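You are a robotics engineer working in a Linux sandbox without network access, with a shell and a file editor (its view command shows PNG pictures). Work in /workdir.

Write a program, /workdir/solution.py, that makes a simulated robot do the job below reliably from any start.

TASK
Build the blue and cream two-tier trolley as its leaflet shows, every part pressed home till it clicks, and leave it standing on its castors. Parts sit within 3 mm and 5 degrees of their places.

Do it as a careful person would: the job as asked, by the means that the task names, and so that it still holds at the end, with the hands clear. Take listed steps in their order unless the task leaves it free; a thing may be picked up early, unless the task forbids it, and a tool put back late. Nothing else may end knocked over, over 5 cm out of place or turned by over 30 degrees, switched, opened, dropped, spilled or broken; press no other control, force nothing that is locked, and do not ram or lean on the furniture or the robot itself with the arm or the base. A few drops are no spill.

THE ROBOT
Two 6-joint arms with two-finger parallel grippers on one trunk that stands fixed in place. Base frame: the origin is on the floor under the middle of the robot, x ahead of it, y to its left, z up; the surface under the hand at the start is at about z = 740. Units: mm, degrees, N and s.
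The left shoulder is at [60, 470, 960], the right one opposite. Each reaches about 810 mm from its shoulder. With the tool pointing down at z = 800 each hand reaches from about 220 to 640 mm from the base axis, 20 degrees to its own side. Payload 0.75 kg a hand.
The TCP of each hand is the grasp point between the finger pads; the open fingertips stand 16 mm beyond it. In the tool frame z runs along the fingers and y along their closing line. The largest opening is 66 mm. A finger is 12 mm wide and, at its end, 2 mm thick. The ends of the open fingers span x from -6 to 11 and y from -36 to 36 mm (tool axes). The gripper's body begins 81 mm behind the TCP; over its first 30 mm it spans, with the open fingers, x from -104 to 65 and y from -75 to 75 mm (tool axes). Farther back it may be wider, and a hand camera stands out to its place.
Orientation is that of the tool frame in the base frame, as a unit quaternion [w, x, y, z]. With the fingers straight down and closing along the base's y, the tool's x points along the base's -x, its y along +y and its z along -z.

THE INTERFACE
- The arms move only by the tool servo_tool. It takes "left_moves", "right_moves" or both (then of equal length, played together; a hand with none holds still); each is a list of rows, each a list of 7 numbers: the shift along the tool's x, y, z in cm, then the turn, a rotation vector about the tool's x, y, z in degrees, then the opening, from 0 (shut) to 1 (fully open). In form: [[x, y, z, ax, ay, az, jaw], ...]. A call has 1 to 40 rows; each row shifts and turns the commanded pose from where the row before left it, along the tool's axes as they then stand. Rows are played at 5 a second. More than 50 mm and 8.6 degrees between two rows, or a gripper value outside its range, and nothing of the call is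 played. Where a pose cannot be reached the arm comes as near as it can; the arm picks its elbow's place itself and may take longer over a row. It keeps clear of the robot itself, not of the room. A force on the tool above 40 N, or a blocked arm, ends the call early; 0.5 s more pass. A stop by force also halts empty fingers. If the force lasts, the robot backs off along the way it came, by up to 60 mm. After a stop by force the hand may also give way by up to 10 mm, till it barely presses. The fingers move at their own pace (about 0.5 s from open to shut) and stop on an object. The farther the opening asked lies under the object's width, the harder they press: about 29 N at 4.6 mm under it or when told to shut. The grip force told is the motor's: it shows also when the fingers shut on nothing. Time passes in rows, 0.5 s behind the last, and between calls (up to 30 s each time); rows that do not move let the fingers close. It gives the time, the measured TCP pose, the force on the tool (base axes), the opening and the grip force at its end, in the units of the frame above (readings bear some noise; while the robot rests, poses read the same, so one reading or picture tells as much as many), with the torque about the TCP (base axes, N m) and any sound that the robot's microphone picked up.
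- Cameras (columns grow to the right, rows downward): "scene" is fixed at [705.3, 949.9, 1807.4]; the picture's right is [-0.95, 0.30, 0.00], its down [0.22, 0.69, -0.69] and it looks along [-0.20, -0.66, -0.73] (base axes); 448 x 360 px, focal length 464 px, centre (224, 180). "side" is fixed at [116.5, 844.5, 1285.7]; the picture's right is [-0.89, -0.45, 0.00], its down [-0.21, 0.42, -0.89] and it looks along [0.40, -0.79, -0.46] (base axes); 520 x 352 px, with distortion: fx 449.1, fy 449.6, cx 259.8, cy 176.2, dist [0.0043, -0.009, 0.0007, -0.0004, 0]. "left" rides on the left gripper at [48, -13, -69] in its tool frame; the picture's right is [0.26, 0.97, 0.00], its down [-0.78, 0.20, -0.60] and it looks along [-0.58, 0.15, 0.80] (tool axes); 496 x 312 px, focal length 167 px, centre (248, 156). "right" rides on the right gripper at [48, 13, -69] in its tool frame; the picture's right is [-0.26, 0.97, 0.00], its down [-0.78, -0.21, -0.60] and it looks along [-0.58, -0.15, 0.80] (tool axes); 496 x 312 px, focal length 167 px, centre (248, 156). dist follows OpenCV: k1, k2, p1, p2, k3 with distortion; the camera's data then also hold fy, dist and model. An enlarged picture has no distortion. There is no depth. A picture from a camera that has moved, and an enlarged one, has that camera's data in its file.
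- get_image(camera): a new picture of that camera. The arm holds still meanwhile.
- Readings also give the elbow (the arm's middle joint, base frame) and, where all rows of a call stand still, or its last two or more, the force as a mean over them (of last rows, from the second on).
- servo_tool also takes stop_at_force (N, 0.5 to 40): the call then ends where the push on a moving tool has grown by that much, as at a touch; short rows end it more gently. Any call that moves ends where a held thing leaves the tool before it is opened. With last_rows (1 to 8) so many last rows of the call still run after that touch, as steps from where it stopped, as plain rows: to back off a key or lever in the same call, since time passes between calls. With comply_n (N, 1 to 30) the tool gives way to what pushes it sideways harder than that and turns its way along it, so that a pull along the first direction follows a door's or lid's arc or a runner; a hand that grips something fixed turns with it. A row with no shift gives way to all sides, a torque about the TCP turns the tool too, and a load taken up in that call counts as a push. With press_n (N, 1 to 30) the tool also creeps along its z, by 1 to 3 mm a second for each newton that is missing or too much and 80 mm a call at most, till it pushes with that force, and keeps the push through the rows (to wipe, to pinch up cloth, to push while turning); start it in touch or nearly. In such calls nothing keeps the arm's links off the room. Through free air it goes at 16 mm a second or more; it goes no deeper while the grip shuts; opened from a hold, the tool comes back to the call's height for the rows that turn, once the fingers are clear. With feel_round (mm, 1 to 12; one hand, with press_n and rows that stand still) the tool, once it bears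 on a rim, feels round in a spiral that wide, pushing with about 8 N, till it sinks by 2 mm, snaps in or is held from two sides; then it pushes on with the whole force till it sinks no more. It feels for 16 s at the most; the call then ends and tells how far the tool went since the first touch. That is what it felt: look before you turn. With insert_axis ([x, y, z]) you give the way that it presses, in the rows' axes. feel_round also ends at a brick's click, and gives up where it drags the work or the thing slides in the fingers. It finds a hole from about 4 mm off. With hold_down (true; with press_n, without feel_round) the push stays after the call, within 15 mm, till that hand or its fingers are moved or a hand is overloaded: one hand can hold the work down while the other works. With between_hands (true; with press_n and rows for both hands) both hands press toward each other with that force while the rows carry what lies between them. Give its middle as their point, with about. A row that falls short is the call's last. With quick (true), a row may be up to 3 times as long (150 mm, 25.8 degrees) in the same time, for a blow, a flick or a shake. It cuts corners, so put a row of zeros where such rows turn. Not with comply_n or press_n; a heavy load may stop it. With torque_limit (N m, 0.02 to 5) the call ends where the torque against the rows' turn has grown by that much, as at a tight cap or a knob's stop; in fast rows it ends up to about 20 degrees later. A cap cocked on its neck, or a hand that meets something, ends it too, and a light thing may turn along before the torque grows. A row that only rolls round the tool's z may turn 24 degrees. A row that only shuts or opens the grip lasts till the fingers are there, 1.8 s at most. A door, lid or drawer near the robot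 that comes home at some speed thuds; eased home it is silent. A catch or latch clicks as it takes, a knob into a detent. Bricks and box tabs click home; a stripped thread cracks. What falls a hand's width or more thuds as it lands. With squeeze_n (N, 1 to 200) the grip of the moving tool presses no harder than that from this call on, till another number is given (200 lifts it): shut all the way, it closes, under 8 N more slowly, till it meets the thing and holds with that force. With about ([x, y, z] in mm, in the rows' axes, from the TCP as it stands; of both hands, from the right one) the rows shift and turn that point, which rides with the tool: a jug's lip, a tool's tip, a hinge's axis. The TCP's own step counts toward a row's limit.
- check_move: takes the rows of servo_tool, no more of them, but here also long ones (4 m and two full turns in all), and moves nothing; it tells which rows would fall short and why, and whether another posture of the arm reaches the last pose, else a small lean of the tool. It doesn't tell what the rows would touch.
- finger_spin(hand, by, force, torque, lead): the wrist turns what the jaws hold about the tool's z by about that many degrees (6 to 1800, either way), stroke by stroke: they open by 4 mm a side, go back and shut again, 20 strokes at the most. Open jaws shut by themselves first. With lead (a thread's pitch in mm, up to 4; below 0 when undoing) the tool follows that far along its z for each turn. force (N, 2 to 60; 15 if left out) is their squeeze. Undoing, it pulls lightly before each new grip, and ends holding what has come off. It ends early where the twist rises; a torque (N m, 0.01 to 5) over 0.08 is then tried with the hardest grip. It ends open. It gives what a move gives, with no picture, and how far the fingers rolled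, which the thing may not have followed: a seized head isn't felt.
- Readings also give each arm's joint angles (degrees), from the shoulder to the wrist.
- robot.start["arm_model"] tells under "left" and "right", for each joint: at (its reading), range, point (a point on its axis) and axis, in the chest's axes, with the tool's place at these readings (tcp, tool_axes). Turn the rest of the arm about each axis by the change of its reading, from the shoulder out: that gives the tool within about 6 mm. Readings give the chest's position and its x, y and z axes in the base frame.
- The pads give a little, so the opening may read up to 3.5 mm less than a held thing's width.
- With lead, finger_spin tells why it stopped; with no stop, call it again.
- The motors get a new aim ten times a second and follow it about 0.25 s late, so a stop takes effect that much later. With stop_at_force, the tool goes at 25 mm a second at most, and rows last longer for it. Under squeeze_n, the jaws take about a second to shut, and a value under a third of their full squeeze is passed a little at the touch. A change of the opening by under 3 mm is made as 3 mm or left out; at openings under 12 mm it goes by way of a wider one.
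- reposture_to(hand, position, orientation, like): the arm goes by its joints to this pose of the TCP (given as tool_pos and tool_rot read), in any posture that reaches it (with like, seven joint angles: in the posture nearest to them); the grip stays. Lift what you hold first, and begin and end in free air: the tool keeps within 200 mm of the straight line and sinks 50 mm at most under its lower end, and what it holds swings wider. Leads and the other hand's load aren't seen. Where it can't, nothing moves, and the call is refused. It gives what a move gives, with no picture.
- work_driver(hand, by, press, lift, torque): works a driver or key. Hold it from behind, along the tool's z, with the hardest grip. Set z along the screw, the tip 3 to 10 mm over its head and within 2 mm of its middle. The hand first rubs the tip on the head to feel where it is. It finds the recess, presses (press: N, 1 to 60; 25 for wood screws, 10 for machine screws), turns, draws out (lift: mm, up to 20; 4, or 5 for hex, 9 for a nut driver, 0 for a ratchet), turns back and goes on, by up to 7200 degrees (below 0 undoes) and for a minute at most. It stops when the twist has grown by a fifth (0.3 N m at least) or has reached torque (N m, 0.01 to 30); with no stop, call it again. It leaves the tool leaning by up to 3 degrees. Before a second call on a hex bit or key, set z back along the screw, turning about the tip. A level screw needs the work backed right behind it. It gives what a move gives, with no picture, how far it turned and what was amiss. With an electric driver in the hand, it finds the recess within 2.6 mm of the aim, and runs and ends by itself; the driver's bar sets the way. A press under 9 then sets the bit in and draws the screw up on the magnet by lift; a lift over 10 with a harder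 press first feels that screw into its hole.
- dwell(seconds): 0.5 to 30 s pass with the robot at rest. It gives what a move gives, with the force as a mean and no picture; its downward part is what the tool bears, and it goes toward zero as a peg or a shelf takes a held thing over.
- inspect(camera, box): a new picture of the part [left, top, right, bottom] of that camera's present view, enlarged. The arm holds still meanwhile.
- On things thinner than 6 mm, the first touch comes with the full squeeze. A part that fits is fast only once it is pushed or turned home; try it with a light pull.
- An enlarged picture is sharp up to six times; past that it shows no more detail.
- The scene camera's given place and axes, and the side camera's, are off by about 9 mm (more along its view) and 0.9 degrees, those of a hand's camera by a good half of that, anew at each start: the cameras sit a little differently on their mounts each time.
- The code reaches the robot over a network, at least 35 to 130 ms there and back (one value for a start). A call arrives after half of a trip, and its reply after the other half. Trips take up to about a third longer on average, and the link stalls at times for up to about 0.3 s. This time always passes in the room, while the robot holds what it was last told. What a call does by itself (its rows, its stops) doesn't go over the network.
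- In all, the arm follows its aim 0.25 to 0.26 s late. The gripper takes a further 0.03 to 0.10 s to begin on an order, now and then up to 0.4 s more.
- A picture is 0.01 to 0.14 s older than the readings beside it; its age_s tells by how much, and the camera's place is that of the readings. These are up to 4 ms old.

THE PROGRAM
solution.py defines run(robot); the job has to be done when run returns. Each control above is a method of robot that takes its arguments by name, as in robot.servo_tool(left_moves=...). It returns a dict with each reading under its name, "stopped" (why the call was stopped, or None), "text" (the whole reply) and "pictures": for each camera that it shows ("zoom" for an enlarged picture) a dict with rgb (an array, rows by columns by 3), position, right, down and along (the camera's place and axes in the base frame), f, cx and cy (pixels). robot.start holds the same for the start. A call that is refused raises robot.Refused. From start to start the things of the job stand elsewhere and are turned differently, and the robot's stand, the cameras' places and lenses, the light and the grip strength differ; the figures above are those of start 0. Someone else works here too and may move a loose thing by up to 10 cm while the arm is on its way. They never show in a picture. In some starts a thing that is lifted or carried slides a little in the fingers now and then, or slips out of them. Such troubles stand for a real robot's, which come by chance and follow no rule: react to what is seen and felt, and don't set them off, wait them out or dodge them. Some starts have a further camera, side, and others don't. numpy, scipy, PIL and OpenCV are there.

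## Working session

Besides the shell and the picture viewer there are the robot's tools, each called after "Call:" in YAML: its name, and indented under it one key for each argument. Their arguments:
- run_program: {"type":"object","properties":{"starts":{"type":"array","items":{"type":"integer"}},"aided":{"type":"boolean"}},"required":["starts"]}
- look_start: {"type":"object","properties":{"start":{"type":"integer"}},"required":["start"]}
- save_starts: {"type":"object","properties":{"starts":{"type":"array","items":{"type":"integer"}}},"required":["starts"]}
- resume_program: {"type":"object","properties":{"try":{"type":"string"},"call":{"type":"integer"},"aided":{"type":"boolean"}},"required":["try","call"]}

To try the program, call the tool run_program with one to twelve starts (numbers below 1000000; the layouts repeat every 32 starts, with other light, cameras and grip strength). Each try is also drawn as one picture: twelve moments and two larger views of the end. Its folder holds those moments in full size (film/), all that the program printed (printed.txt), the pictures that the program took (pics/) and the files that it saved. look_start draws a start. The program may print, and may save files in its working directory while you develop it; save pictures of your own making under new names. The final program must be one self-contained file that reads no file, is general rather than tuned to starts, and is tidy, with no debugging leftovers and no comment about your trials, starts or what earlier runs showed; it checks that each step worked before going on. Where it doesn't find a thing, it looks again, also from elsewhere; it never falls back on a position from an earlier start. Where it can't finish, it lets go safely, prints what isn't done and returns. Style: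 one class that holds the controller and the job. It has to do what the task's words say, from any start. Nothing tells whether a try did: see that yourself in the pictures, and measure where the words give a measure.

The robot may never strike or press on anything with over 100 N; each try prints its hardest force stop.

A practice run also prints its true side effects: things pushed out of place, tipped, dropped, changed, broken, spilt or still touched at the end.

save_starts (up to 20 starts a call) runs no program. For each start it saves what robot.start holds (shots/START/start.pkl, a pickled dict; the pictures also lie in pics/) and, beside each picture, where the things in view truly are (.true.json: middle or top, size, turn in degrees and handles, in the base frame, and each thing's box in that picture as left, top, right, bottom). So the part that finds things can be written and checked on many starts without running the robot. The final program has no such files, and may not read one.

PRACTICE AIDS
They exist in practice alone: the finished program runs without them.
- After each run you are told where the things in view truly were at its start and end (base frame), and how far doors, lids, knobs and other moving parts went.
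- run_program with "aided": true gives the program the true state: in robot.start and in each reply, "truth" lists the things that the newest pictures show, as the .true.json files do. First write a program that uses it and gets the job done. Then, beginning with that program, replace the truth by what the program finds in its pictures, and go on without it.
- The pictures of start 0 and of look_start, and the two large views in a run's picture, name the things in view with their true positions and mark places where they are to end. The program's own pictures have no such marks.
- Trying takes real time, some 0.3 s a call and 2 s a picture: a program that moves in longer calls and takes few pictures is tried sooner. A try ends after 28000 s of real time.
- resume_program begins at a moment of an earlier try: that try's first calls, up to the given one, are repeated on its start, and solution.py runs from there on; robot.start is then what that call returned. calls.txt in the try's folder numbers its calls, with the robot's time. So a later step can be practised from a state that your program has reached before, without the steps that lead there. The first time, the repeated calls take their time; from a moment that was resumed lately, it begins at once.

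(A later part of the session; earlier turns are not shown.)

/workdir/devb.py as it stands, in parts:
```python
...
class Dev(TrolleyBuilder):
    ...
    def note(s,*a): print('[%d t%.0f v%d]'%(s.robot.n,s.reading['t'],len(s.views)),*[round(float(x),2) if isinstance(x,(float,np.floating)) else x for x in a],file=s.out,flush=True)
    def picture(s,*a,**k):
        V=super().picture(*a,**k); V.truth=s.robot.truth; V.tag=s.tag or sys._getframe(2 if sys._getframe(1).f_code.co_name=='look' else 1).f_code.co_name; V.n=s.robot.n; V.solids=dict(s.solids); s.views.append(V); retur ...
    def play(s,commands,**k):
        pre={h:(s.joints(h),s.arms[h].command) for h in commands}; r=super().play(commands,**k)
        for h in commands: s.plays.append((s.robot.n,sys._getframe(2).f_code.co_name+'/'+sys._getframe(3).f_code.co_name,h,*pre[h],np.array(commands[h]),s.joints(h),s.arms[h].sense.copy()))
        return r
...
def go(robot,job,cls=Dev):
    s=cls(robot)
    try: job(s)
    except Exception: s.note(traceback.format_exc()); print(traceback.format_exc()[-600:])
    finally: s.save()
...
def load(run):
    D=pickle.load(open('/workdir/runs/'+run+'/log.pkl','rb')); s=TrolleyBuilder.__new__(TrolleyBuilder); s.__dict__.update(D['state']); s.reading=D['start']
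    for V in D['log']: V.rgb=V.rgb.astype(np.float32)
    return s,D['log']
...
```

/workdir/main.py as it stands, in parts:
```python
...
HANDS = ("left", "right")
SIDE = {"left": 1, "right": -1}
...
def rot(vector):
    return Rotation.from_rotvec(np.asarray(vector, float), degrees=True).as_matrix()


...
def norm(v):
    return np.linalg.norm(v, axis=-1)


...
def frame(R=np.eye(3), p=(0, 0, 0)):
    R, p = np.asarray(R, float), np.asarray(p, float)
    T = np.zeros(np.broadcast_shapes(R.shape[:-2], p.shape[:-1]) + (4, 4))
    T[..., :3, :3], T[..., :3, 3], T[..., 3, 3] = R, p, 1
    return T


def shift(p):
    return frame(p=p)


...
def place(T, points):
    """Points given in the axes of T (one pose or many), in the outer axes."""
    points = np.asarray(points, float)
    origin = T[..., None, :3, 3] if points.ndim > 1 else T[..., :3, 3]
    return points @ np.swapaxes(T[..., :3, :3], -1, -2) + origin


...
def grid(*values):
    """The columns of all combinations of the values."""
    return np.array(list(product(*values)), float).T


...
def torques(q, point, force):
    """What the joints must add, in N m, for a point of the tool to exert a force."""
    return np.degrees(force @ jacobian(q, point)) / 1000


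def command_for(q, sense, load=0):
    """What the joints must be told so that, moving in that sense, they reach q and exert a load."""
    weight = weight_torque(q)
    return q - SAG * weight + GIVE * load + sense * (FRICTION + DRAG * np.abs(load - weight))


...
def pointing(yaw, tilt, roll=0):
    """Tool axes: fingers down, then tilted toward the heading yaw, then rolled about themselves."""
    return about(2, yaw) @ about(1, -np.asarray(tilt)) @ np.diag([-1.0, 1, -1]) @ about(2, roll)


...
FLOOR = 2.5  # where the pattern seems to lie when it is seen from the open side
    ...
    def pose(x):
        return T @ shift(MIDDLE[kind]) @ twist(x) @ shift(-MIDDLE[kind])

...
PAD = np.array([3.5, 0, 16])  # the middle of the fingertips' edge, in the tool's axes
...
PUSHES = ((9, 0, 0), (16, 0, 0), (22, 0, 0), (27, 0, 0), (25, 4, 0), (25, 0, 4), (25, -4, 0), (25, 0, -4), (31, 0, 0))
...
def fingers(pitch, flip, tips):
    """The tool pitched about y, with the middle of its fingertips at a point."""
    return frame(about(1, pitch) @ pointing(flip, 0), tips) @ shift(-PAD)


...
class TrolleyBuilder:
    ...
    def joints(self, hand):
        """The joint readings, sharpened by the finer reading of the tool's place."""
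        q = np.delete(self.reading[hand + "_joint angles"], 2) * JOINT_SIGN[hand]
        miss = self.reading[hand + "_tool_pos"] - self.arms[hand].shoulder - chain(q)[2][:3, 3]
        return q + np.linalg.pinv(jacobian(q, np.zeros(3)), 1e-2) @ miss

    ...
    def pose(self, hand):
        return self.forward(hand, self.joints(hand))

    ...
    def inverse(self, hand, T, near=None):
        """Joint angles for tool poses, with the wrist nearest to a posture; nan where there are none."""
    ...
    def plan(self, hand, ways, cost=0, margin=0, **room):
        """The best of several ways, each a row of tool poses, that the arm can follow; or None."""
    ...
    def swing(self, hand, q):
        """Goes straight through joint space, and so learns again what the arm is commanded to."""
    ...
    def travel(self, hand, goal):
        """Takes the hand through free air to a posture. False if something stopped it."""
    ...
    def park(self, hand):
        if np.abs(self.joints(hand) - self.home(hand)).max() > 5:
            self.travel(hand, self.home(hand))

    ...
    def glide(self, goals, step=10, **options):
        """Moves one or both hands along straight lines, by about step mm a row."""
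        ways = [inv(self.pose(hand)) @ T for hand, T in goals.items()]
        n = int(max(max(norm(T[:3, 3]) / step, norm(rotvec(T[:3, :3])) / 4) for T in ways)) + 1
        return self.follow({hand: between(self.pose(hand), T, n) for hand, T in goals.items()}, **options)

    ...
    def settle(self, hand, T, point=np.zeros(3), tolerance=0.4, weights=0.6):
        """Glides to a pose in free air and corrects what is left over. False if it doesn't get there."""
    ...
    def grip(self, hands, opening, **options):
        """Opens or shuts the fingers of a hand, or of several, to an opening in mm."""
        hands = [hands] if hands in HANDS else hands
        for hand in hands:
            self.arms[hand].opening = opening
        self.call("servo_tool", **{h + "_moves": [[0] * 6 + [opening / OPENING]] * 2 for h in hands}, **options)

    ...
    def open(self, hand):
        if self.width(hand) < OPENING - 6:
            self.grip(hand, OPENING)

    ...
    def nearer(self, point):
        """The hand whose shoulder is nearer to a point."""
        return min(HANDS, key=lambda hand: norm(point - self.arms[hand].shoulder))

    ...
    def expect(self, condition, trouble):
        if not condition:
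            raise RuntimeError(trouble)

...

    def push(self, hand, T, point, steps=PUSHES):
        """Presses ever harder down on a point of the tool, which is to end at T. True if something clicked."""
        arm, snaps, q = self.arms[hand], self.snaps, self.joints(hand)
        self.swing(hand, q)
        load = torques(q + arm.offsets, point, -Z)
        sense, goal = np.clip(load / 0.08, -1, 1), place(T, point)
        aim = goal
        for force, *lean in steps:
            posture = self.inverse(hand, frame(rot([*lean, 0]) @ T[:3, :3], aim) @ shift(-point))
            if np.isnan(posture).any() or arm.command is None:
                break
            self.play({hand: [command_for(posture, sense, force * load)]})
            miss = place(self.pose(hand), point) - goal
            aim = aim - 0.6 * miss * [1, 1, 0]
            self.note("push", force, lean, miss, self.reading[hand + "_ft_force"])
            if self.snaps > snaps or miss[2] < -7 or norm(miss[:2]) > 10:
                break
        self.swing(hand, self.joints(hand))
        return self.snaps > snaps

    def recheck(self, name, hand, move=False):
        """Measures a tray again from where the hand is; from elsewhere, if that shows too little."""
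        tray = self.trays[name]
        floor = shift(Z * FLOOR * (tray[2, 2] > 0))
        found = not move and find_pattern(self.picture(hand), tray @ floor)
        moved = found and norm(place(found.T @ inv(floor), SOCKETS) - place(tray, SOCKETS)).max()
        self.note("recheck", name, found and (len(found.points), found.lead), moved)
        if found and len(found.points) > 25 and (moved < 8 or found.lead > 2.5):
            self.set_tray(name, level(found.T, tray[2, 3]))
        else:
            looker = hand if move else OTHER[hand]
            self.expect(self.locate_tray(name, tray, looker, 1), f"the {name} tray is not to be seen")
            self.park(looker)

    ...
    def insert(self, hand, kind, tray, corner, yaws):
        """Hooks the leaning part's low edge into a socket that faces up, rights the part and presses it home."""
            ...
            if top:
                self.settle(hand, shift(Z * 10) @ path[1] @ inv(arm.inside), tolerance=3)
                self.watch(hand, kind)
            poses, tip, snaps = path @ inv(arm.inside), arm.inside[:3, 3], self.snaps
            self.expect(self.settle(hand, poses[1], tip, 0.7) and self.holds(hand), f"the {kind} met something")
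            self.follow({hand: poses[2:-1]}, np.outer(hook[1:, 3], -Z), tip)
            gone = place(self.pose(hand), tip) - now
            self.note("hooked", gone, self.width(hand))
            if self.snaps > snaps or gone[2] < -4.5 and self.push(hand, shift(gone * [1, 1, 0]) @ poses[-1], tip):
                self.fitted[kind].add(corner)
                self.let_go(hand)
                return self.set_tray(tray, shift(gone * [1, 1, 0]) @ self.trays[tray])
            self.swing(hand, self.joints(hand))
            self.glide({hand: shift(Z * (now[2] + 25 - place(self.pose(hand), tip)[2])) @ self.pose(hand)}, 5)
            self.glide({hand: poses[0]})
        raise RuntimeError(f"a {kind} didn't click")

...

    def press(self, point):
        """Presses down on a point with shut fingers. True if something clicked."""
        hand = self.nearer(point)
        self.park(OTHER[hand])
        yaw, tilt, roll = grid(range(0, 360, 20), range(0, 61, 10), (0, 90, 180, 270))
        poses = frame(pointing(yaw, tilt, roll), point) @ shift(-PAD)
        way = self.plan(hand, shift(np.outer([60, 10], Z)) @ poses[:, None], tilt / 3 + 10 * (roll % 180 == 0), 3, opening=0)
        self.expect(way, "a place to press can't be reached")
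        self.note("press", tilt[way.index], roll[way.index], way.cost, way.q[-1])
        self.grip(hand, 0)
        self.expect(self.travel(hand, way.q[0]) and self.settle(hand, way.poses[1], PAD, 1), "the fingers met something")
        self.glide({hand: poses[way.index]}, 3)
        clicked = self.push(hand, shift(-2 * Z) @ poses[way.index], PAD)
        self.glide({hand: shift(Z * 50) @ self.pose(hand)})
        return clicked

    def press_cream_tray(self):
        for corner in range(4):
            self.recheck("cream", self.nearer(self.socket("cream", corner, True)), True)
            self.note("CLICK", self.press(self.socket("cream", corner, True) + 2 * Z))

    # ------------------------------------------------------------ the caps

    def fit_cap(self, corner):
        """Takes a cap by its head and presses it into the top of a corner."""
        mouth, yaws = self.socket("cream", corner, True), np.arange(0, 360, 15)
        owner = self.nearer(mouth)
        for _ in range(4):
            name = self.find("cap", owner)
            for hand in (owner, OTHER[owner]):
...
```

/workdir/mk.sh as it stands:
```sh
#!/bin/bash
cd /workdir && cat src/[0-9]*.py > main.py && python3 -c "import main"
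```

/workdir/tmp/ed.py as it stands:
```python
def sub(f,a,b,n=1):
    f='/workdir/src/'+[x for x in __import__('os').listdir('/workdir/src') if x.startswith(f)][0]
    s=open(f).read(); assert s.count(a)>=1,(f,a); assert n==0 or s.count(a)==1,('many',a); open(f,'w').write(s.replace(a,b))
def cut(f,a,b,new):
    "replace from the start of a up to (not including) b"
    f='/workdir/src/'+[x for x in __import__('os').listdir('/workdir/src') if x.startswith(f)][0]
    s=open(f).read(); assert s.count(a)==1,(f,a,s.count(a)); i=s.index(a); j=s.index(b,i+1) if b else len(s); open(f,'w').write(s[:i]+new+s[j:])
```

```bash
cd /workdir; for d in runs/051_start0 runs/051_start13; do echo == $d; awk '/MARK tubes/{f=1} f' $d/notes.txt | cut -c1-150 | grep -v "^\[.*\] tray " | head -120; done
```

```text
== runs/051_start0
[680 t988 v98] MARK tubes
[688 t997 v100] cream grip -20.0 180.0 10.93 [ 3.11 44.62 82.06 -0.63 75.6   9.82]
[692 t1000 v101] last look (53, np.float64(3.353596542041096), array([ 0.87, -0.01,  2.61]))
[699 t1012 v101] took wall [1.6]
[702 t1016 v102] in hand 47 3.89 [ 0.79 -0.61 -0.55] [0.99 0.02 0.69]
[702 t1016 v102] recheck blue False False
[706 t1021 v103] mount 6.65 [ 50.47  32.44  58.61  11.4   77.69 133.81]
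[710 t1026 v104] in hand 37 3.34 [0.12 0.21 0.5 ] [-0.04 -0.37  0.28]
[719 t1041 v105] in hand 46 2.95 [ 0.2  -0.2  -0.65] [ 0.05  0.33 -0.11]
[719 t1041 v105] depths [13.94 13.91 11.08 11.05]
[721 t1044 v105] recheck cream False False
[726 t1051 v106] press 0.0 90.0 7.28 [-45.89  22.43  66.7   -2.42  94.15   0.44]
[733 t1062 v106] push 9 [0, 0] [-0.52  2.39 -7.11] [0.9, 0.2, 3.1]
[735 t1065 v106] CLICK False
[735 t1065 v106] recheck cream False False
[739 t1070 v107] press 30.0 90.0 16.19 [-36.49  22.88  71.48   7.8   60.46  66.52]
[750 t1086 v107] push 9 [0, 0] [-3.75 -0.04 -4.35] [1.4, -0.6, 9.5]
[751 t1087 v107] push 16 [0, 0] [-5.51 -0.17 -4.58] [-1.2, -0.2, 16.7]
[752 t1088 v107] push 22 [0, 0] [-5.35  0.32 -4.69] [-5.4, 4.1, 21.0]
[753 t1089 v107] push 27 [0, 0] [-5.22  0.49 -4.74] [-7.7, 5.4, 24.6]
[754 t1090 v107] push 25 [4, 0] [-0.58  1.34 -4.6 ] [-7.6, 5.3, 23.8]
[755 t1092 v107] push 25 [0, 4] [ 0.68  0.5  -5.15] [-8.2, 6.1, 23.9]
[756 t1093 v107] push 25 [-4, 0] [ 5.96  0.68 -4.84] [8.3, -2.8, 30.5]
[757 t1095 v107] push 25 [0, -4] [ 4.13  0.68 -4.33] [6.6, -4.5, 30.0]
[758 t1096 v107] push 31 [0, 0] [-8.1  -0.47 -5.17] [-9.9, 7.6, 30.1]
[760 t1099 v107] CLICK False
[760 t1099 v107] recheck cream False False
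[765 t1106 v108] press 10.0 90.0 8.27 [42.12 15.81 77.41  0.02 79.76 73.66]
[772 t1117 v108] push 9 [0, 0] [ 2.41 -2.15 -0.05] [4.4, 2.2, 12.3]
[773 t1118 v108] push 16 [0, 0] [ 0.46 -3.33 -0.22] [3.9, 2.2, 17.7]
[774 t1119 v108] push 22 [0, 0] [ 0.46 -4.14 -0.66] [0.1, -2.3, 24.7]
[775 t1120 v108] push 27 [0, 0] [-2.25 -4.3  -0.62] [-6.0, -6.5, 24.7]
[776 t1122 v108] push 25 [4, 0] [ -7.41  -1.25 -32.11] [0.9, 1.5, 2.5]
[778 t1125 v108] CLICK False
[778 t1125 v108] recheck cream False False
[782 t1129 v109] press 50.0 270.0 30.89 [ 35.67  37.24  56.75   3.96  38.79 -96.22]
[793 t1145 v109] push 9 [0, 0] [-0.88 -2.55 -1.58] [-1.0, -1.0, 9.6]
[794 t1146 v109] push 16 [0, 0] [-2.32 -2.69 -1.95] [-1.5, -1.9, 16.3]
[795 t1147 v109] push 22 [0, 0] [-3.08 -2.83 -1.74] [-9.7, -6.9, 22.2]
[796 t1148 v109] push 27 [0, 0] [-2.2  -2.84 -1.88] [-12.2, -8.8, 26.5]
[797 t1150 v109] push 25 [4, 0] [ 3.94 -1.85 -1.91] [7.2, 3.7, 32.0]
[798 t1151 v109] push 25 [0, 4] [-2.2  -2.59 -2.42] [-12.9, -10.4, 24.9]
[799 t1153 v109] push 25 [-4, 0] [-0.74 -1.79 -2.  ] [-5.9, -6.2, 27.4]
[800 t1154 v109] push 25 [0, -4] [ 6.55 -1.19 -1.85] [10.9, 7.0, 34.3]
[801 t1155 v109] push 31 [0, 0] [-1.96 -1.9  -2.11] [-7.5, -7.2, 32.9]
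[803 t1159 v109] CLICK False
[803 t1159 v109] MARK stacked
[813 t1168 v112] examine cap 314.83 0.82 [ 296.66 -202.25  750.45] [ 1.   -0.03  0.07] [ 0.04  0.99 -0.1 ]
[817 t1174 v113] last look 0.76 21.75 [38.51 39.94 98.15 16.58 69.82 30.26]
[820 t1179 v113] took cap [16.6]
[821 t1182 v113] recheck cream False False
[825 t1186 v114] insert 3 5 37.91 [ 25.9   51.86  33.66  43.32  63.7  -58.03]
[837 t1203 v116] watch 2 0.4 [-0.37  0.3  -1.49] [-0.   1.5 -0. ]
[844 t1216 v116] hooked [-0.69  0.1  -4.55] 16.5
[846 t1218 v116] push 9 [0, 0] [ -0.38  -9.89 -25.88] [1.7, 1.1, 2.9]
[848 t1219 v116] TROUBLE a pose is out of the right arm's reach
[849 t1221 v116] lay [ 407. -250.  740.] 340.0 -45.15 [22.42 48.51 81.08 18.05 79.61 34.57]
[881 t1261 v122] examine cap 300.89 0.8 [ 409.35 -250.96  749.1 ] [ 0.94 -0.35 -0.  ] [ 0.34  0.91 -0.24]
[885 t1266 v123] last look 0.76 25.63 [22.89 46.9  83.22 17.13 76.47 35.59]
[890 t1274 v123] took cap [16.6]
[891 t1276 v123] recheck cream False False
[895 t1282 v124] insert 3 5 33.72 [ 28.05  50.61  38.72  48.94  57.57 -62.33]
[895 t1282 v124] REFUSED reposture_to it found no way there; nothing moved [ 19.99  30.42   0.    47.59  68.29  56.47 -83.05]
[907 t1298 v126] watch 2 0.43 [ 1.11 -1.4   6.09] [-0.  -2.7 -0. ]
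[914 t1311 v126] hooked [-0.79 -0.73 -1.65] 16.5
[917 t1317 v126] recheck cream False False
[929 t1333 v129] watch 2 0.42 [-0.85 -1.3  -0.77] [-0.  -7.2  0. ]
[935 t1345 v129] hooked [ -0.56  -0.14 -25.73] 16.5
[938 t1347 v129] TROUBLE a pose is out of the right arm's reach
[938 t1347 v129] Traceback (most recent call last):
  File "/workdir/main.py", line 1944, in persist
    return step(*arguments)
  File "/workdir/main.py", line 1923, in fit_cap
    return self.insert(hand, "cap", "cream", corner, yaws)
           ~~~~~~~~~~~^^^^^^^^^^^^^^^^^^^^^^^^^^^^^^^^^^^^
  File "/workdir/main.py", line 1621, in insert
    self.glide({hand: shift(Z * (now[2] + 25 - place(self.pose(hand), tip)[2])) @ self.pose(hand)}, 5)
    ~~~~~~~~~~^^^^^^^^^^^^^^^^^^^^^^^^^^^^^^^^^^^^^^^^^^^^^^^^^^^^^^^^^^^^^^^^^^^^^^^^^^^^^^^^^^^^^^^^
  File "/workdir/main.py", line 894, in glide
    return self.follow({hand: between(self.pose(hand), T, n) for hand, T in goals.items()}, **options)
           ~~~~~~~~~~~^^^^^^^^^^^^^^^^^^^^^^^^^^^^^^^^^^^^^^^^^^^^^^^^^^^^^^^^^^^^^^^^^^^^^^^^^^^^^^^^
  File "/workdir/main.py", line 882, in follow
    self.expect(not np.isnan(goal).any(), f"a pose is out of the {hand} arm's reach")
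    ~~~~~~~~~~~^^^^^^^^^^^^^^^^^^^^^^^^^^^^^^^^^^^^^^^^^^^^^^^^^^^^^^^^^^^^^^^^^^^^^^
  File "/workdir/main.py", line 1368, in expect
    raise RuntimeError(trouble)
RuntimeError: a pose is out of the right arm's reach

During handling of the above exception, another exception occurred:

Traceback (most recent call last):
  File "/workdir/devb.py", line 37, in go
    try: job(s)
         ~~~^^^
  File "/workdir/main.py", line 1969, in build
    self.persist(self.fit_cap, corner)
    ~~~~~~~~~~~~^^^^^^^^^^^^^^^^^^^^^^
  File "/workdir/main.py", line 1948, in persist
    self.recover()
    ~~~~~~~~~~~~^^
  File "/workdir/main.py", line 1933, in recover
    self.glide({hand: shift(Z * 50) @ self.pose(hand)})
    ~~~~~~~~~~^^^^^^^^^^^^^^^^^^^^^^^^^^^^^^^^^^^^^^^^^
  File "/workdir/main.py", line 894, in glide
    return self.follow({hand: between(self.pose(hand), T, n) for hand, T in goals.items()}, **options)
           ~~~~~~~~~~~^^^^^^^^^^^^^^^^^^^^^^^^^^^^^^^^^^^^^^^^^^^^^^^^^^^^^^^^^^^^^^^^^^^^^^^^^^^^^^^^
  File "/workdir/main.py", line 882, in follow
    self.expect(not np.isnan(goal).any(), f"a pose is out of the {hand} arm's reach")
    ~~~~~~~~~~~^^^^^^^^^^^^^^^^^^^^^^^^^^^^^^^^^^^^^^^^^^^^^^^^^^^^^^^^^^^^^^^^^^^^^^
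  File "/workdir/main.py", line 1368, in expect
    raise RuntimeError(trouble)
RuntimeError: a pose is out of the right arm's reach

[938 t1347 v129] real 525 s cpu 30 s
== runs/051_start13
[815 t1208 v114] MARK tubes
[824 t1218 v116] cream grip -5.0 180.0 11.59 [  7.52  29.   110.48   1.37  44.37  -6.68]
[828 t1222 v117] last look (51, np.float64(1.3210655848817154), array([-0.39, -0.19,  2.97]))
[835 t1234 v117] took wall [1.7]
[838 t1238 v118] in hand 38 3.35 [-0.05 -0.   -0.46] [0.4  0.16 0.21]
[838 t1238 v118] recheck blue False False
[842 t1243 v119] mount 13.86 [ 59.77  33.98  53.08   3.39  87.1  143.27]
[847 t1250 v120] in hand 35 3.32 [0.36 0.24 1.29] [ 0.16 -0.66 -0.12]
[856 t1264 v121] in hand 39 3.35 [-0.54 -0.31 -1.28] [-0.26  0.48  0.22]
[856 t1264 v121] depths [11.95 10.91  9.37  8.33]
[858 t1268 v121] recheck cream False False
[863 t1277 v122] press 0.0 90.0 3.79 [-50.22  14.55  78.53  -0.43  87.05  -6.15]
[869 t1287 v122] push 9 [0, 0] [-1.46  0.91 -5.94] [0.7, -1.2, 3.8]
[870 t1288 v122] push 16 [0, 0] [-1.4   1.4  -8.12] [-0.3, 0.6, 6.8]
[872 t1291 v122] CLICK False
[872 t1291 v122] recheck cream False False
[876 t1296 v123] press 20.0 90.0 13.04 [-37.32  22.41  69.18  -1.24  68.56  86.91]
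[883 t1308 v123] push 9 [0, 0] [ 1.51  2.89 -0.52] [2.7, -3.0, 12.0]
[884 t1309 v123] push 16 [0, 0] [-0.2   3.33 -0.88] [0.4, -1.7, 16.2]
[885 t1310 v123] push 22 [0, 0] [-1.89  3.71 -1.33] [-2.3, 1.9, 23.2]
[886 t1311 v123] push 27 [0, 0] [-2.52  4.05 -1.35] [-5.3, 4.0, 27.9]
[887 t1312 v123] push 25 [4, 0] [-1.23  3.11 -1.59] [-7.8, 8.5, 23.1]
[888 t1314 v123] push 25 [0, 4] [ 0.32  2.23 -1.07] [-4.0, 6.6, 25.5]
[889 t1315 v123] push 25 [-4, 0] [ 6.4   1.21 -1.01] [6.3, -1.8, 31.5]
[890 t1317 v123] push 25 [0, -4] [ 5.75  1.35 -1.38] [8.5, -2.7, 29.6]
[891 t1318 v123] push 31 [0, 0] [-6.85  2.18 -1.54] [-9.2, 9.4, 29.1]
[893 t1322 v123] CLICK False
[893 t1322 v123] recheck cream False False
[898 t1329 v124] press 0.0 90.0 3.74 [51.2  12.04 81.75  1.54 84.82 -6.07]
[908 t1344 v124] push 9 [0, 0] [ 1.39  0.63 -0.81] [2.9, 3.5, 12.2]
[909 t1346 v124] push 16 [0, 0] [ 0.81  0.2  -0.99] [2.4, 3.5, 15.9]
[910 t1347 v124] push 22 [0, 0] [-2.13 -1.91 -8.77] [1.8, 1.6, 16.5]
[912 t1350 v124] CLICK False
[912 t1350 v124] recheck cream False False
[916 t1355 v125] press 20.0 90.0 12.23 [36.97 19.65 73.26  2.63 65.85 79.43]
[924 t1368 v125] push 9 [0, 0] [-0.96 -1.85 -0.83] [0.5, 0.3, 9.9]
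[925 t1369 v125] push 16 [0, 0] [-2.14 -2.67 -1.24] [-2.3, -2.0, 13.6]
[926 t1370 v125] push 22 [0, 0] [-1.88 -2.75 -1.64] [-5.4, -4.0, 19.1]
[927 t1372 v125] push 27 [0, 0] [-1.23 -3.2  -2.23] [-4.2, -3.3, 29.0]
[928 t1373 v125] push 25 [4, 0] [ 4.93 -1.74 -1.55] [5.9, 1.9, 29.2]
[929 t1374 v125] push 25 [0, 4] [-2.04 -2.55 -1.53] [-6.3, -5.9, 22.3]
[930 t1376 v125] push 25 [-4, 0] [ 1.03 -2.05 -2.37] [0.8, -1.6, 23.9]
[931 t1377 v125] push 25 [0, -4] [ 4.46 -1.45 -2.11] [4.2, 1.7, 30.2]
[932 t1378 v125] push 31 [0, 0] [-5.89 -1.49 -2.25] [-10.6, -8.8, 28.9]
[934 t1382 v125] CLICK False
[934 t1382 v125] MARK stacked
[943 t1390 v128] examine cap 321.32 0.82 [ 618.44 -369.64  749.57] [ 0.18 -0.98  0.03] [ 0.98  0.18 -0.06]
[947 t1395 v129] last look 0.81 46.51 [ 5.81 59.64 51.03 11.83 69.29 74.62]
[954 t1406 v129] took cap [16.6]
[955 t1409 v129] recheck cream False False
[959 t1414 v130] insert 3 31 23.52 [  15.57   33.38   83.05   81.09   83.55 -123.29]
[969 t1429 v132] watch 2 0.51 [-2.3  -0.5  -1.63] [-0.   1.2  0. ]
[976 t1441 v132] hooked [ 1.14  0.52 -5.67] 16.6
[978 t1442 v132] TEXT ['heard: snap']
[978 t1443 v132] push 9 [0, 0] [-2.64 -1.6  -2.15] [-3.5, 1.2, 14.8]
[991 t1458 v135] examine cap 290.57 0.82 [385.99 465.52 750.47] [ 0.22 -0.89  0.4 ] [ 0.96  0.12 -0.25]
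[995 t1463 v136] last look 0.86 11.3 [ -14.15   28.7   118.62   28.95   49.21 -146.33]
[1002 t1474 v136] took cap [16.4]
[1003 t1476 v136] recheck cream False False
[1007 t1482 v137] insert 1 43 15.02 [ -28.1    13.08   92.67  -38.31   50.4  -120.56]
[1016 t1495 v139] watch 2 0.65 [ 3.35 -0.4   1.53] [-0.  -5.4  0. ]
[1019 t1502 v139] hooked [ 0.75 -1.47 -6.35] 16.4
[1021 t1503 v139] TEXT ['heard: snap']
[1021 t1504 v139] push 9 [0, 0] [-0.2   1.8  -0.31] [1.0, -2.2, 11.2]
[1034 t1521 v142] examine cap 317.15 0.78 [ 616.09 -289.26  749.2 ] [-1.    0.01  0.02] [-0.01 -1.    0.06]
[1038 t1526 v143] last look 0.82 27.23 [ 20.62  49.24  73.98 -10.07  37.39  21.82]
[1045 t1536 v143] took cap [16.6]
[1046 t1539 v143] recheck cream False False
[1050 t1544 v144] insert 2 32 16.47 [ 23.43  13.85 109.75  70.8   83.28  48.79]
[1060 t1558 v146] watch 2 0.57 [ 1.28  0.5  -0.61] [-0.  -4.2  0. ]
[1063 t1565 v146] hooked [ 0.83  1.21 -7.18] 16.6
[1065 t1566 v146] TEXT ['heard: snap']
[1065 t1567 v146] push 9 [0, 0] [-1.31 -2.63 -2.09] [-0.2, -0.7, 15.7]
[1078 t1583 v149] examine cap 297.78 0.72 [395.3  238.62 749.68] [ 1.   -0.02  0.03] [0.02 1.   0.01]
[1083 t1589 v150] last look 0.68 20.99 [-26.11  52.71  73.05 -14.88  86.74 -26.05]
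[1090 t1600 v150] took cap [16.6]
[1091 t1603 v150] recheck cream False False
[1095 t1608 v151] insert 0 40 14.23 [-30.66   7.91 105.32 -55.87  75.42 102.75]
[1106 t1622 v153] watch 2 0.64 [-0.98 -0.2   0.2 ] [-0.   6.6 -0. ]
[1109 t1629 v153] hooked [-0.45 -2.28 -6.45] 16.6
[1111 t1630 v153] TEXT ['heard: snap']
[1111 t1632 v153] push 9 [0, 0] [ 1.52  2.88 -1.12] [0.3, -0.8, 14.7]
[1115 t1638 v153] real 634 s cpu 38 s
```

```bash
cd /workdir; ls runs/051_start13 runs/051_start13/film | head -50; cat runs/051_start13/printed.txt | tail -20
```

```text
runs/051_start13:
calls.txt
film
film.png
log.pkl
notes.txt
pics
printed.txt
solution.py
state_castors_575.pkl
state_stacked_934.pkl
state_tubes_815.pkl
state_upright_640.pkl

runs/051_start13/film:
00_0s.png
01_46s.png
02_93s.png
03_157s.png
04_246s.png
05_378s.png
06_586s.png
07_721s.png
08_890s.png
09_1096s.png
10_1347s.png
11_1638s.png
Trouble: a castor's socket can't be reached.
```

View /workdir/runs/051_start13/film.png

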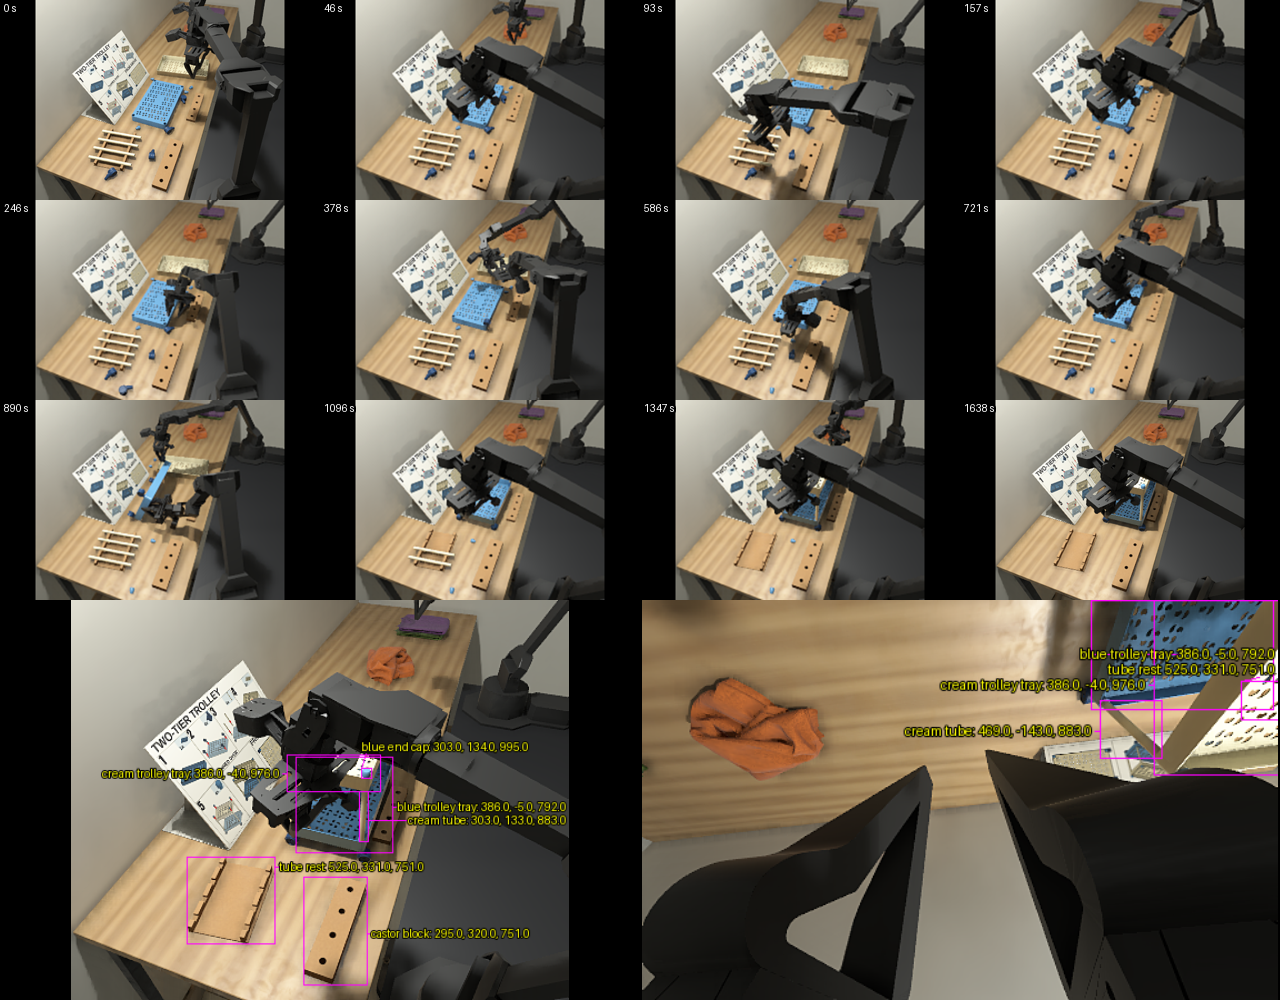

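```bash
cd /workdir; grep -n "heard" runs/051_start13/notes.txt runs/051_start0/notes.txt runs/049_start0/notes.txt runs/050_start0/notes.txt | cut -c1-120; grep -n "MARK" runs/051_start13/notes.txt; ls start0 start0/pics; python3 - <<'E'
import json
d=json.load(open('/workdir/shots/0/pics/000_scene.true.json')) if __import__('os').path.exists('/workdir/shots/0/pics/000_scene.true.json') else None
print(json.dumps(d)[:3000])
E
```

```text
runs/051_start13/notes.txt:51:[228 t306 v49] TEXT ['heard: snap']
runs/051_start13/notes.txt:70:[300 t414 v58] TEXT ['heard: snap']
runs/051_start13/notes.txt:116:[521 t745 v87] TEXT ['heard: snap']
runs/051_start13/notes.txt:130:[572 t822 v92] TEXT ['heard: snap']
runs/051_start13/notes.txt:161:[692 t1015 v102] TEXT ['heard: snap']
runs/051_start13/notes.txt:175:[734 t1086 v106] TEXT ['heard: snap']
runs/051_start13/notes.txt:186:[774 t1146 v110] TEXT ['heard: snap']
runs/051_start13/notes.txt:195:[812 t1202 v114] TEXT ['heard: snap']
runs/051_start13/notes.txt:258:[978 t1442 v132] TEXT ['heard: snap']
runs/051_start13/notes.txt:268:[1021 t1503 v139] TEXT ['heard: snap']
runs/051_start13/notes.txt:278:[1065 t1566 v146] TEXT ['heard: snap']
runs/051_start13/notes.txt:288:[1111 t1630 v153] TEXT ['heard: snap']
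runs/051_start0/notes.txt:32:[153 t190 v38] TEXT ['heard: snap']
runs/051_start0/notes.txt:51:[230 t303 v47] TEXT ['heard: snap']
runs/051_start0/notes.txt:86:[378 t521 v68] TEXT ['heard: snap']
runs/051_start0/notes.txt:101:[425 t590 v73] TEXT ['heard: snap']
runs/051_start0/notes.txt:131:[535 t767 v83] TEXT ['heard: snap']
runs/051_start0/notes.txt:149:[588 t848 v87] TEXT ['heard: snap']
runs/051_start0/notes.txt:158:[623 t903 v91] TEXT ['heard: snap']
runs/051_start0/notes.txt:171:[677 t983 v98] TEXT ['heard: snap']
runs/049_start0/notes.txt:32:[481 t685 v9] TEXT ['heard: snap']
runs/049_start0/notes.txt:58:[535 t764 v13] TEXT ['heard: snap']
runs/049_start0/notes.txt:78:[573 t821 v17] TEXT ['heard: snap']
runs/049_start0/notes.txt:94:[608 t872 v21] TEXT ['heard: snap']
133:[575 t828 v92] MARK castors
145:[640 t935 v98] MARK upright
197:[815 t1208 v114] MARK tubes
249:[934 t1382 v125] MARK stacked
start0:
pics

start0/pics:
000_left.json
000_left.png
000_right.json
000_right.png
000_scene.json
000_scene.png
000_side.json
000_side.png
{"time_s": 0.0, "things": [{"name": "blue trolley tray", "centre": [500.0, 10.0, 757.0], "size": [298.0, 177.0, 34.0], "yaw": -90.0, "tilt": 180, "foot_top_z": [740.0, 774.0], "box": [161, 148, 240, 234]}, {"name": "blue castor", "centre": [653.0, 357.0, 749.0], "size": [16.0, 16.0, 18.0], "yaw": -80.0, "tilt": 59, "foot_top_z": [738.0, 761.0]}, {"name": "blue castor", "centre": [557.0, 454.0, 749.0], "size": [16.0, 16.0, 18.0], "yaw": -161.0, "tilt": 59, "foot_top_z": [738.0, 761.0]}, {"name": "blue castor", "centre": [470.0, 187.0, 749.0], "size": [16.0, 16.0, 18.0], "yaw": -168.0, "tilt": 59, "foot_top_z": [738.0, 761.0]}, {"name": "blue castor", "centre": [366.0, 138.0, 749.0], "size": [16.0, 16.0, 18.0], "yaw": -135.0, "tilt": 59, "foot_top_z":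 [738.0, 761.0]}, {"name": "cream tube", "centre": [520.0, 388.0, 762.0], "size": [12.0, 12.0, 180.0], "yaw": -90.0, "tilt": 90, "foot_top_z": [755.0, 769.0], "box": [193, 282, 262, 304]}, {"name": "cream tube", "centre": [520.0, 343.0, 762.0], "size": [12.0, 12.0, 180.0], "yaw": -90.0, "tilt": 90, "foot_top_z": [755.0, 769.0], "box": [189, 268, 256, 289]}, {"name": "cream tube", "centre": [520.0, 298.0, 762.0], "size": [12.0, 12.0, 180.0], "yaw": -90.0, "tilt": 90, "foot_top_z": [755.0, 769.0], "box": [185, 254, 251, 275]}, {"name": "cream tube", "centre": [520.0, 253.0, 762.0], "size": [12.0, 12.0, 180.0], "yaw": -90.0, "tilt": 90, "foot_top_z": [755.0, 769.0], "box": [181, 241, 246, 261]}, {"name": "cream trolley tray", "centre": [480.0, -361.0, 757.0], "size": [298.0, 177.0, 34.0], "yaw": -6.0, "tilt": 0, "foot_top_z": [740.0, 774.0], "box": [135, 92, 223, 139]}, {"name": "blue end cap", "centre": [575.0, 190.0, 749.0], "size": [18.0, 18.0, 22.0], "yaw": 80.0, "tilt": 90, "foot_top_z": [740.0, 758.0], "box": [186, 236, 192, 244]}, {"name": "blue end cap", "centre": [374.0, 17.0, 749.0], "size": [18.0, 18.0, 22.0], "yaw": -43.0, "tilt": 90, "foot_top_z": [740.0, 758.0], "box": [234, 180, 242, 186]}, {"name": "blue end cap", "centre": [395.0, -175.0, 749.0], "size": [18.0, 18.0, 22.0], "yaw": 48.0, "tilt": 90, "foot_top_z": [740.0, 758.0], "box": [212, 141, 218, 148]}, {"name": "blue end cap", "centre": [269.0, -2.0, 749.0], "size": [18.0, 18.0, 22.0], "yaw": 119.0, "tilt": 90, "foot_top_z": [740.0, 758.0], "box": [263, 168, 271, 175]}, {"name": "fourth blue castor swivel", "centre": [382.0, 154.0, 755.0], "moves": "turns", "axis": [0.6, 0.61, 0.52], "pivot": [370.0, 142.0, 752.0], "now": 0.3, "shut_open": [0.0, 360.0], "box": [246, 209, 254, 221]}, {"name": "fourth blue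 castor wheel", "centre": [386.0, 158.0, 756.0], "moves": "turns", "axis": [0.71, -0.7, 0.0], "pivot": [386.0, 158.0, 756.0], "now": -2.8, "shut_open": [0.0, 360.0], "box": [243, 210, 254, 221]}]}
```

```bash
cd /workdir; ls *.png tmp/*.png 2>/dev/null | head -80; cat solution.py; cat tmp/ed.py
```

```text
tmp/012_start1.png
tmp/012_start19.png
tmp/012_start4.png
tmp/012_start5.png
tmp/012_start6.png
tmp/a.png
tmp/b.png
tmp/c.png
import sys; sys.path.insert(0,'/workdir')
from devb import *
def run(robot): go(robot,Dev.build)
def sub(f,a,b,n=1):
    f='/workdir/src/'+[x for x in __import__('os').listdir('/workdir/src') if x.startswith(f)][0]
    s=open(f).read(); assert s.count(a)>=1,(f,a); assert n==0 or s.count(a)==1,('many',a); open(f,'w').write(s.replace(a,b))
def cut(f,a,b,new):
    "replace from the start of a up to (not including) b"
    f='/workdir/src/'+[x for x in __import__('os').listdir('/workdir/src') if x.startswith(f)][0]
    s=open(f).read(); assert s.count(a)==1,(f,a,s.count(a)); i=s.index(a); j=s.index(b,i+1) if b else len(s); open(f,'w').write(s[:i]+new+s[j:])
```

```bash
cd /workdir; ls runs | head -20; ls runs/001_start*/pics | head -30; ls runs/002_start*/pics | head
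```

```text
002_start0
003_start0
004_start0
004_start14
004_start8
005_start0
005_start1
005_start14
006_start0
007_start0
007_start3
008_start0
009_start0
010_start0
011_start0
011_start19
011_start4
011_start5
012_start1
012_start19
000_left.json
000_left.png
000_right.json
000_right.png
000_scene.json
000_scene.png
000_side.json
000_side.png
001_zoom.json
001_zoom.pngls: cannot access 'runs/001_start*/pics': No such file or directory
```

```bash
cd /workdir; ls runs/002_start0/pics runs/003_start0/pics | head -40
```

```text
runs/002_start0/pics:
000_left.json
000_left.png
000_right.json
000_right.png
000_scene.json
000_scene.png
000_side.json
000_side.png
001_zoom.json
001_zoom.png
002_zoom.json
002_zoom.png
003_zoom.json
003_zoom.png
004_zoom.json
004_zoom.png
005_zoom.json
005_zoom.png
006_zoom.json
006_zoom.png
007_zoom.json
007_zoom.png
008_zoom.json
008_zoom.png
009_zoom.json
009_zoom.png
010_zoom.json
010_zoom.png
011_zoom.json
011_zoom.png

runs/003_start0/pics:
000_left.json
000_left.png
000_right.json
000_right.png
000_scene.json
000_scene.png
000_side.json
```

View /workdir/runs/002_start0/pics/001_zoom.png

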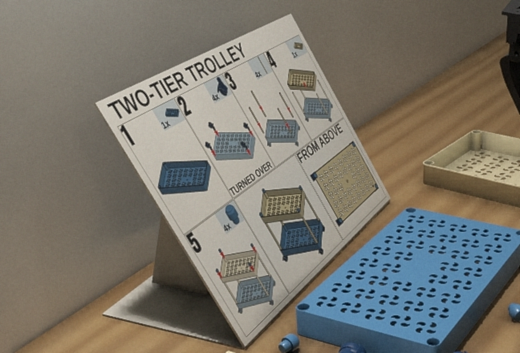

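```bash
cd /workdir; PYTHONPATH=tmp python3 - <<'E'
from ed import *
cut('70','    def push(self','    def recheck','''    def push(self, goals, point, steps=PUSHES):
        """Presses ever harder down on a point of one tool or both, which are to end at the goals.

        True if something clicked.
        """
        snaps, loads, aims = self.snaps, {}, {}
        for hand, T in goals.items():
            q = self.joints(hand)
            self.swing(hand, q)
            loads[hand], aims[hand] = torques(q + self.arms[hand].offsets, point, -Z), place(T, point)
        for force, *lean in steps:
            commands = {}
            for hand, T in goals.items():
                q = self.inverse(hand, frame(rot([*lean, 0]) @ T[:3, :3], aims[hand]) @ shift(-point))
                commands[hand] = [command_for(q, np.clip(loads[hand] / 0.08, -1, 1), force * loads[hand])]
            if np.isnan(list(commands.values())).any() or any(self.arms[hand].command is None for hand in goals):
                break
            self.play(commands)
            misses = np.array([place(self.pose(hand), point) - place(T, point) for hand, T in goals.items()])
            aims = {hand: aims[hand] - 0.6 * miss * [1, 1, 0] for hand, miss in zip(goals, misses)}
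            self.note("push", force, lean, *misses, [self.reading[hand + "_ft_force"] for hand in goals])
            if self.snaps > snaps or misses[:, 2].min() < -7 or norm(misses[:, :2]).max() > 10:
                break
        for hand in goals:
            self.swing(hand, self.joints(hand))
        return self.snaps > snaps

''')
sub('70','self.push(hand, shift(gone * [1, 1, 0]) @ poses[-1], tip)','self.push({hand: shift(gone * [1, 1, 0]) @ poses[-1]}, tip)')
cut('70','    def press(self','    # ------------------------------------------------------------ the caps','''    def press(self, points, steps=PUSHES):
        """Presses down on a point for each hand, with shut fingers. True if something clicked."""
        goals = {}
        for hand in HANDS:
            self.park(hand)
        for hand, point in points.items():
            yaw, tilt, roll = grid(range(0, 360, 20), range(0, 61, 10), (0, 90, 180, 270))
            poses = frame(pointing(yaw, tilt, roll), point) @ shift(-PAD)
            way = self.plan(hand, shift(np.outer([60, 10], Z)) @ poses[:, None], tilt / 3 + 10 * (roll % 180 == 0), 3,
                            opening=0, ignore=["cream"])
            self.expect(way, "a place to press can't be reached")
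            self.note("press", tilt[way.index], roll[way.index], way.cost, way.q[-1])
            self.grip(hand, 0)
            self.expect(self.travel(hand, way.q[0]) and self.settle(hand, way.poses[1], PAD, 1), "the fingers met something")
            goals[hand] = poses[way.index]
        self.glide(goals, 3)
        clicked = self.push({hand: shift(-2 * Z) @ T for hand, T in goals.items()}, PAD, steps)
        self.glide({hand: shift(Z * 60) @ self.pose(hand) for hand in goals})
        return clicked

    def press_cream_tray(self):
        self.recheck("cream", "left", True)
        tray = self.trays["cream"]
        self.press({hand: place(tray, [100 * SIDE[hand] * np.sign(tray[1, 0]), 0, FLOOR + 2]) for hand in HANDS})

''')
E
./mk.sh; cat > solution.py <<'E'
import sys,os; sys.path.insert(0,'/workdir')
from devb import *
N=int(os.getcwd().split('start')[-1])
class E(Dev):
    def tell(s,what):
        s.picture('left'); s.note('TRUTH',what,[(t['centre'],t['tilt'],t['yaw']) for t in (s.robot.truth or []) if 'cream trolley' in t['name']])
    def press_cream_tray(s):
        S=[(f,0,0) for f in (8,13,18,23,28,33)]
        for mode in (('mid','two') if N%2==0 else ('two','mid')):
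            s.park('right'); s.recheck('cream','left',True); s.tell('before '+mode); tray=s.trays['cream']
            if mode=='mid': r=s.press({s.nearer(tray[:3,3]):place(tray,[0,0,FLOOR+2])},S)
            else: r=s.press({h:place(tray,[100*SIDE[h]*np.sign(tray[1,0]),0,FLOOR+2]) for h in HANDS},S)
            s.note('CLICK',mode,r)
            if r: break
        s.park('right'); s.recheck('cream','left',True); s.tell('after')
def run(robot): go(robot,E.build,E)
E
```

```text
(no output)
```

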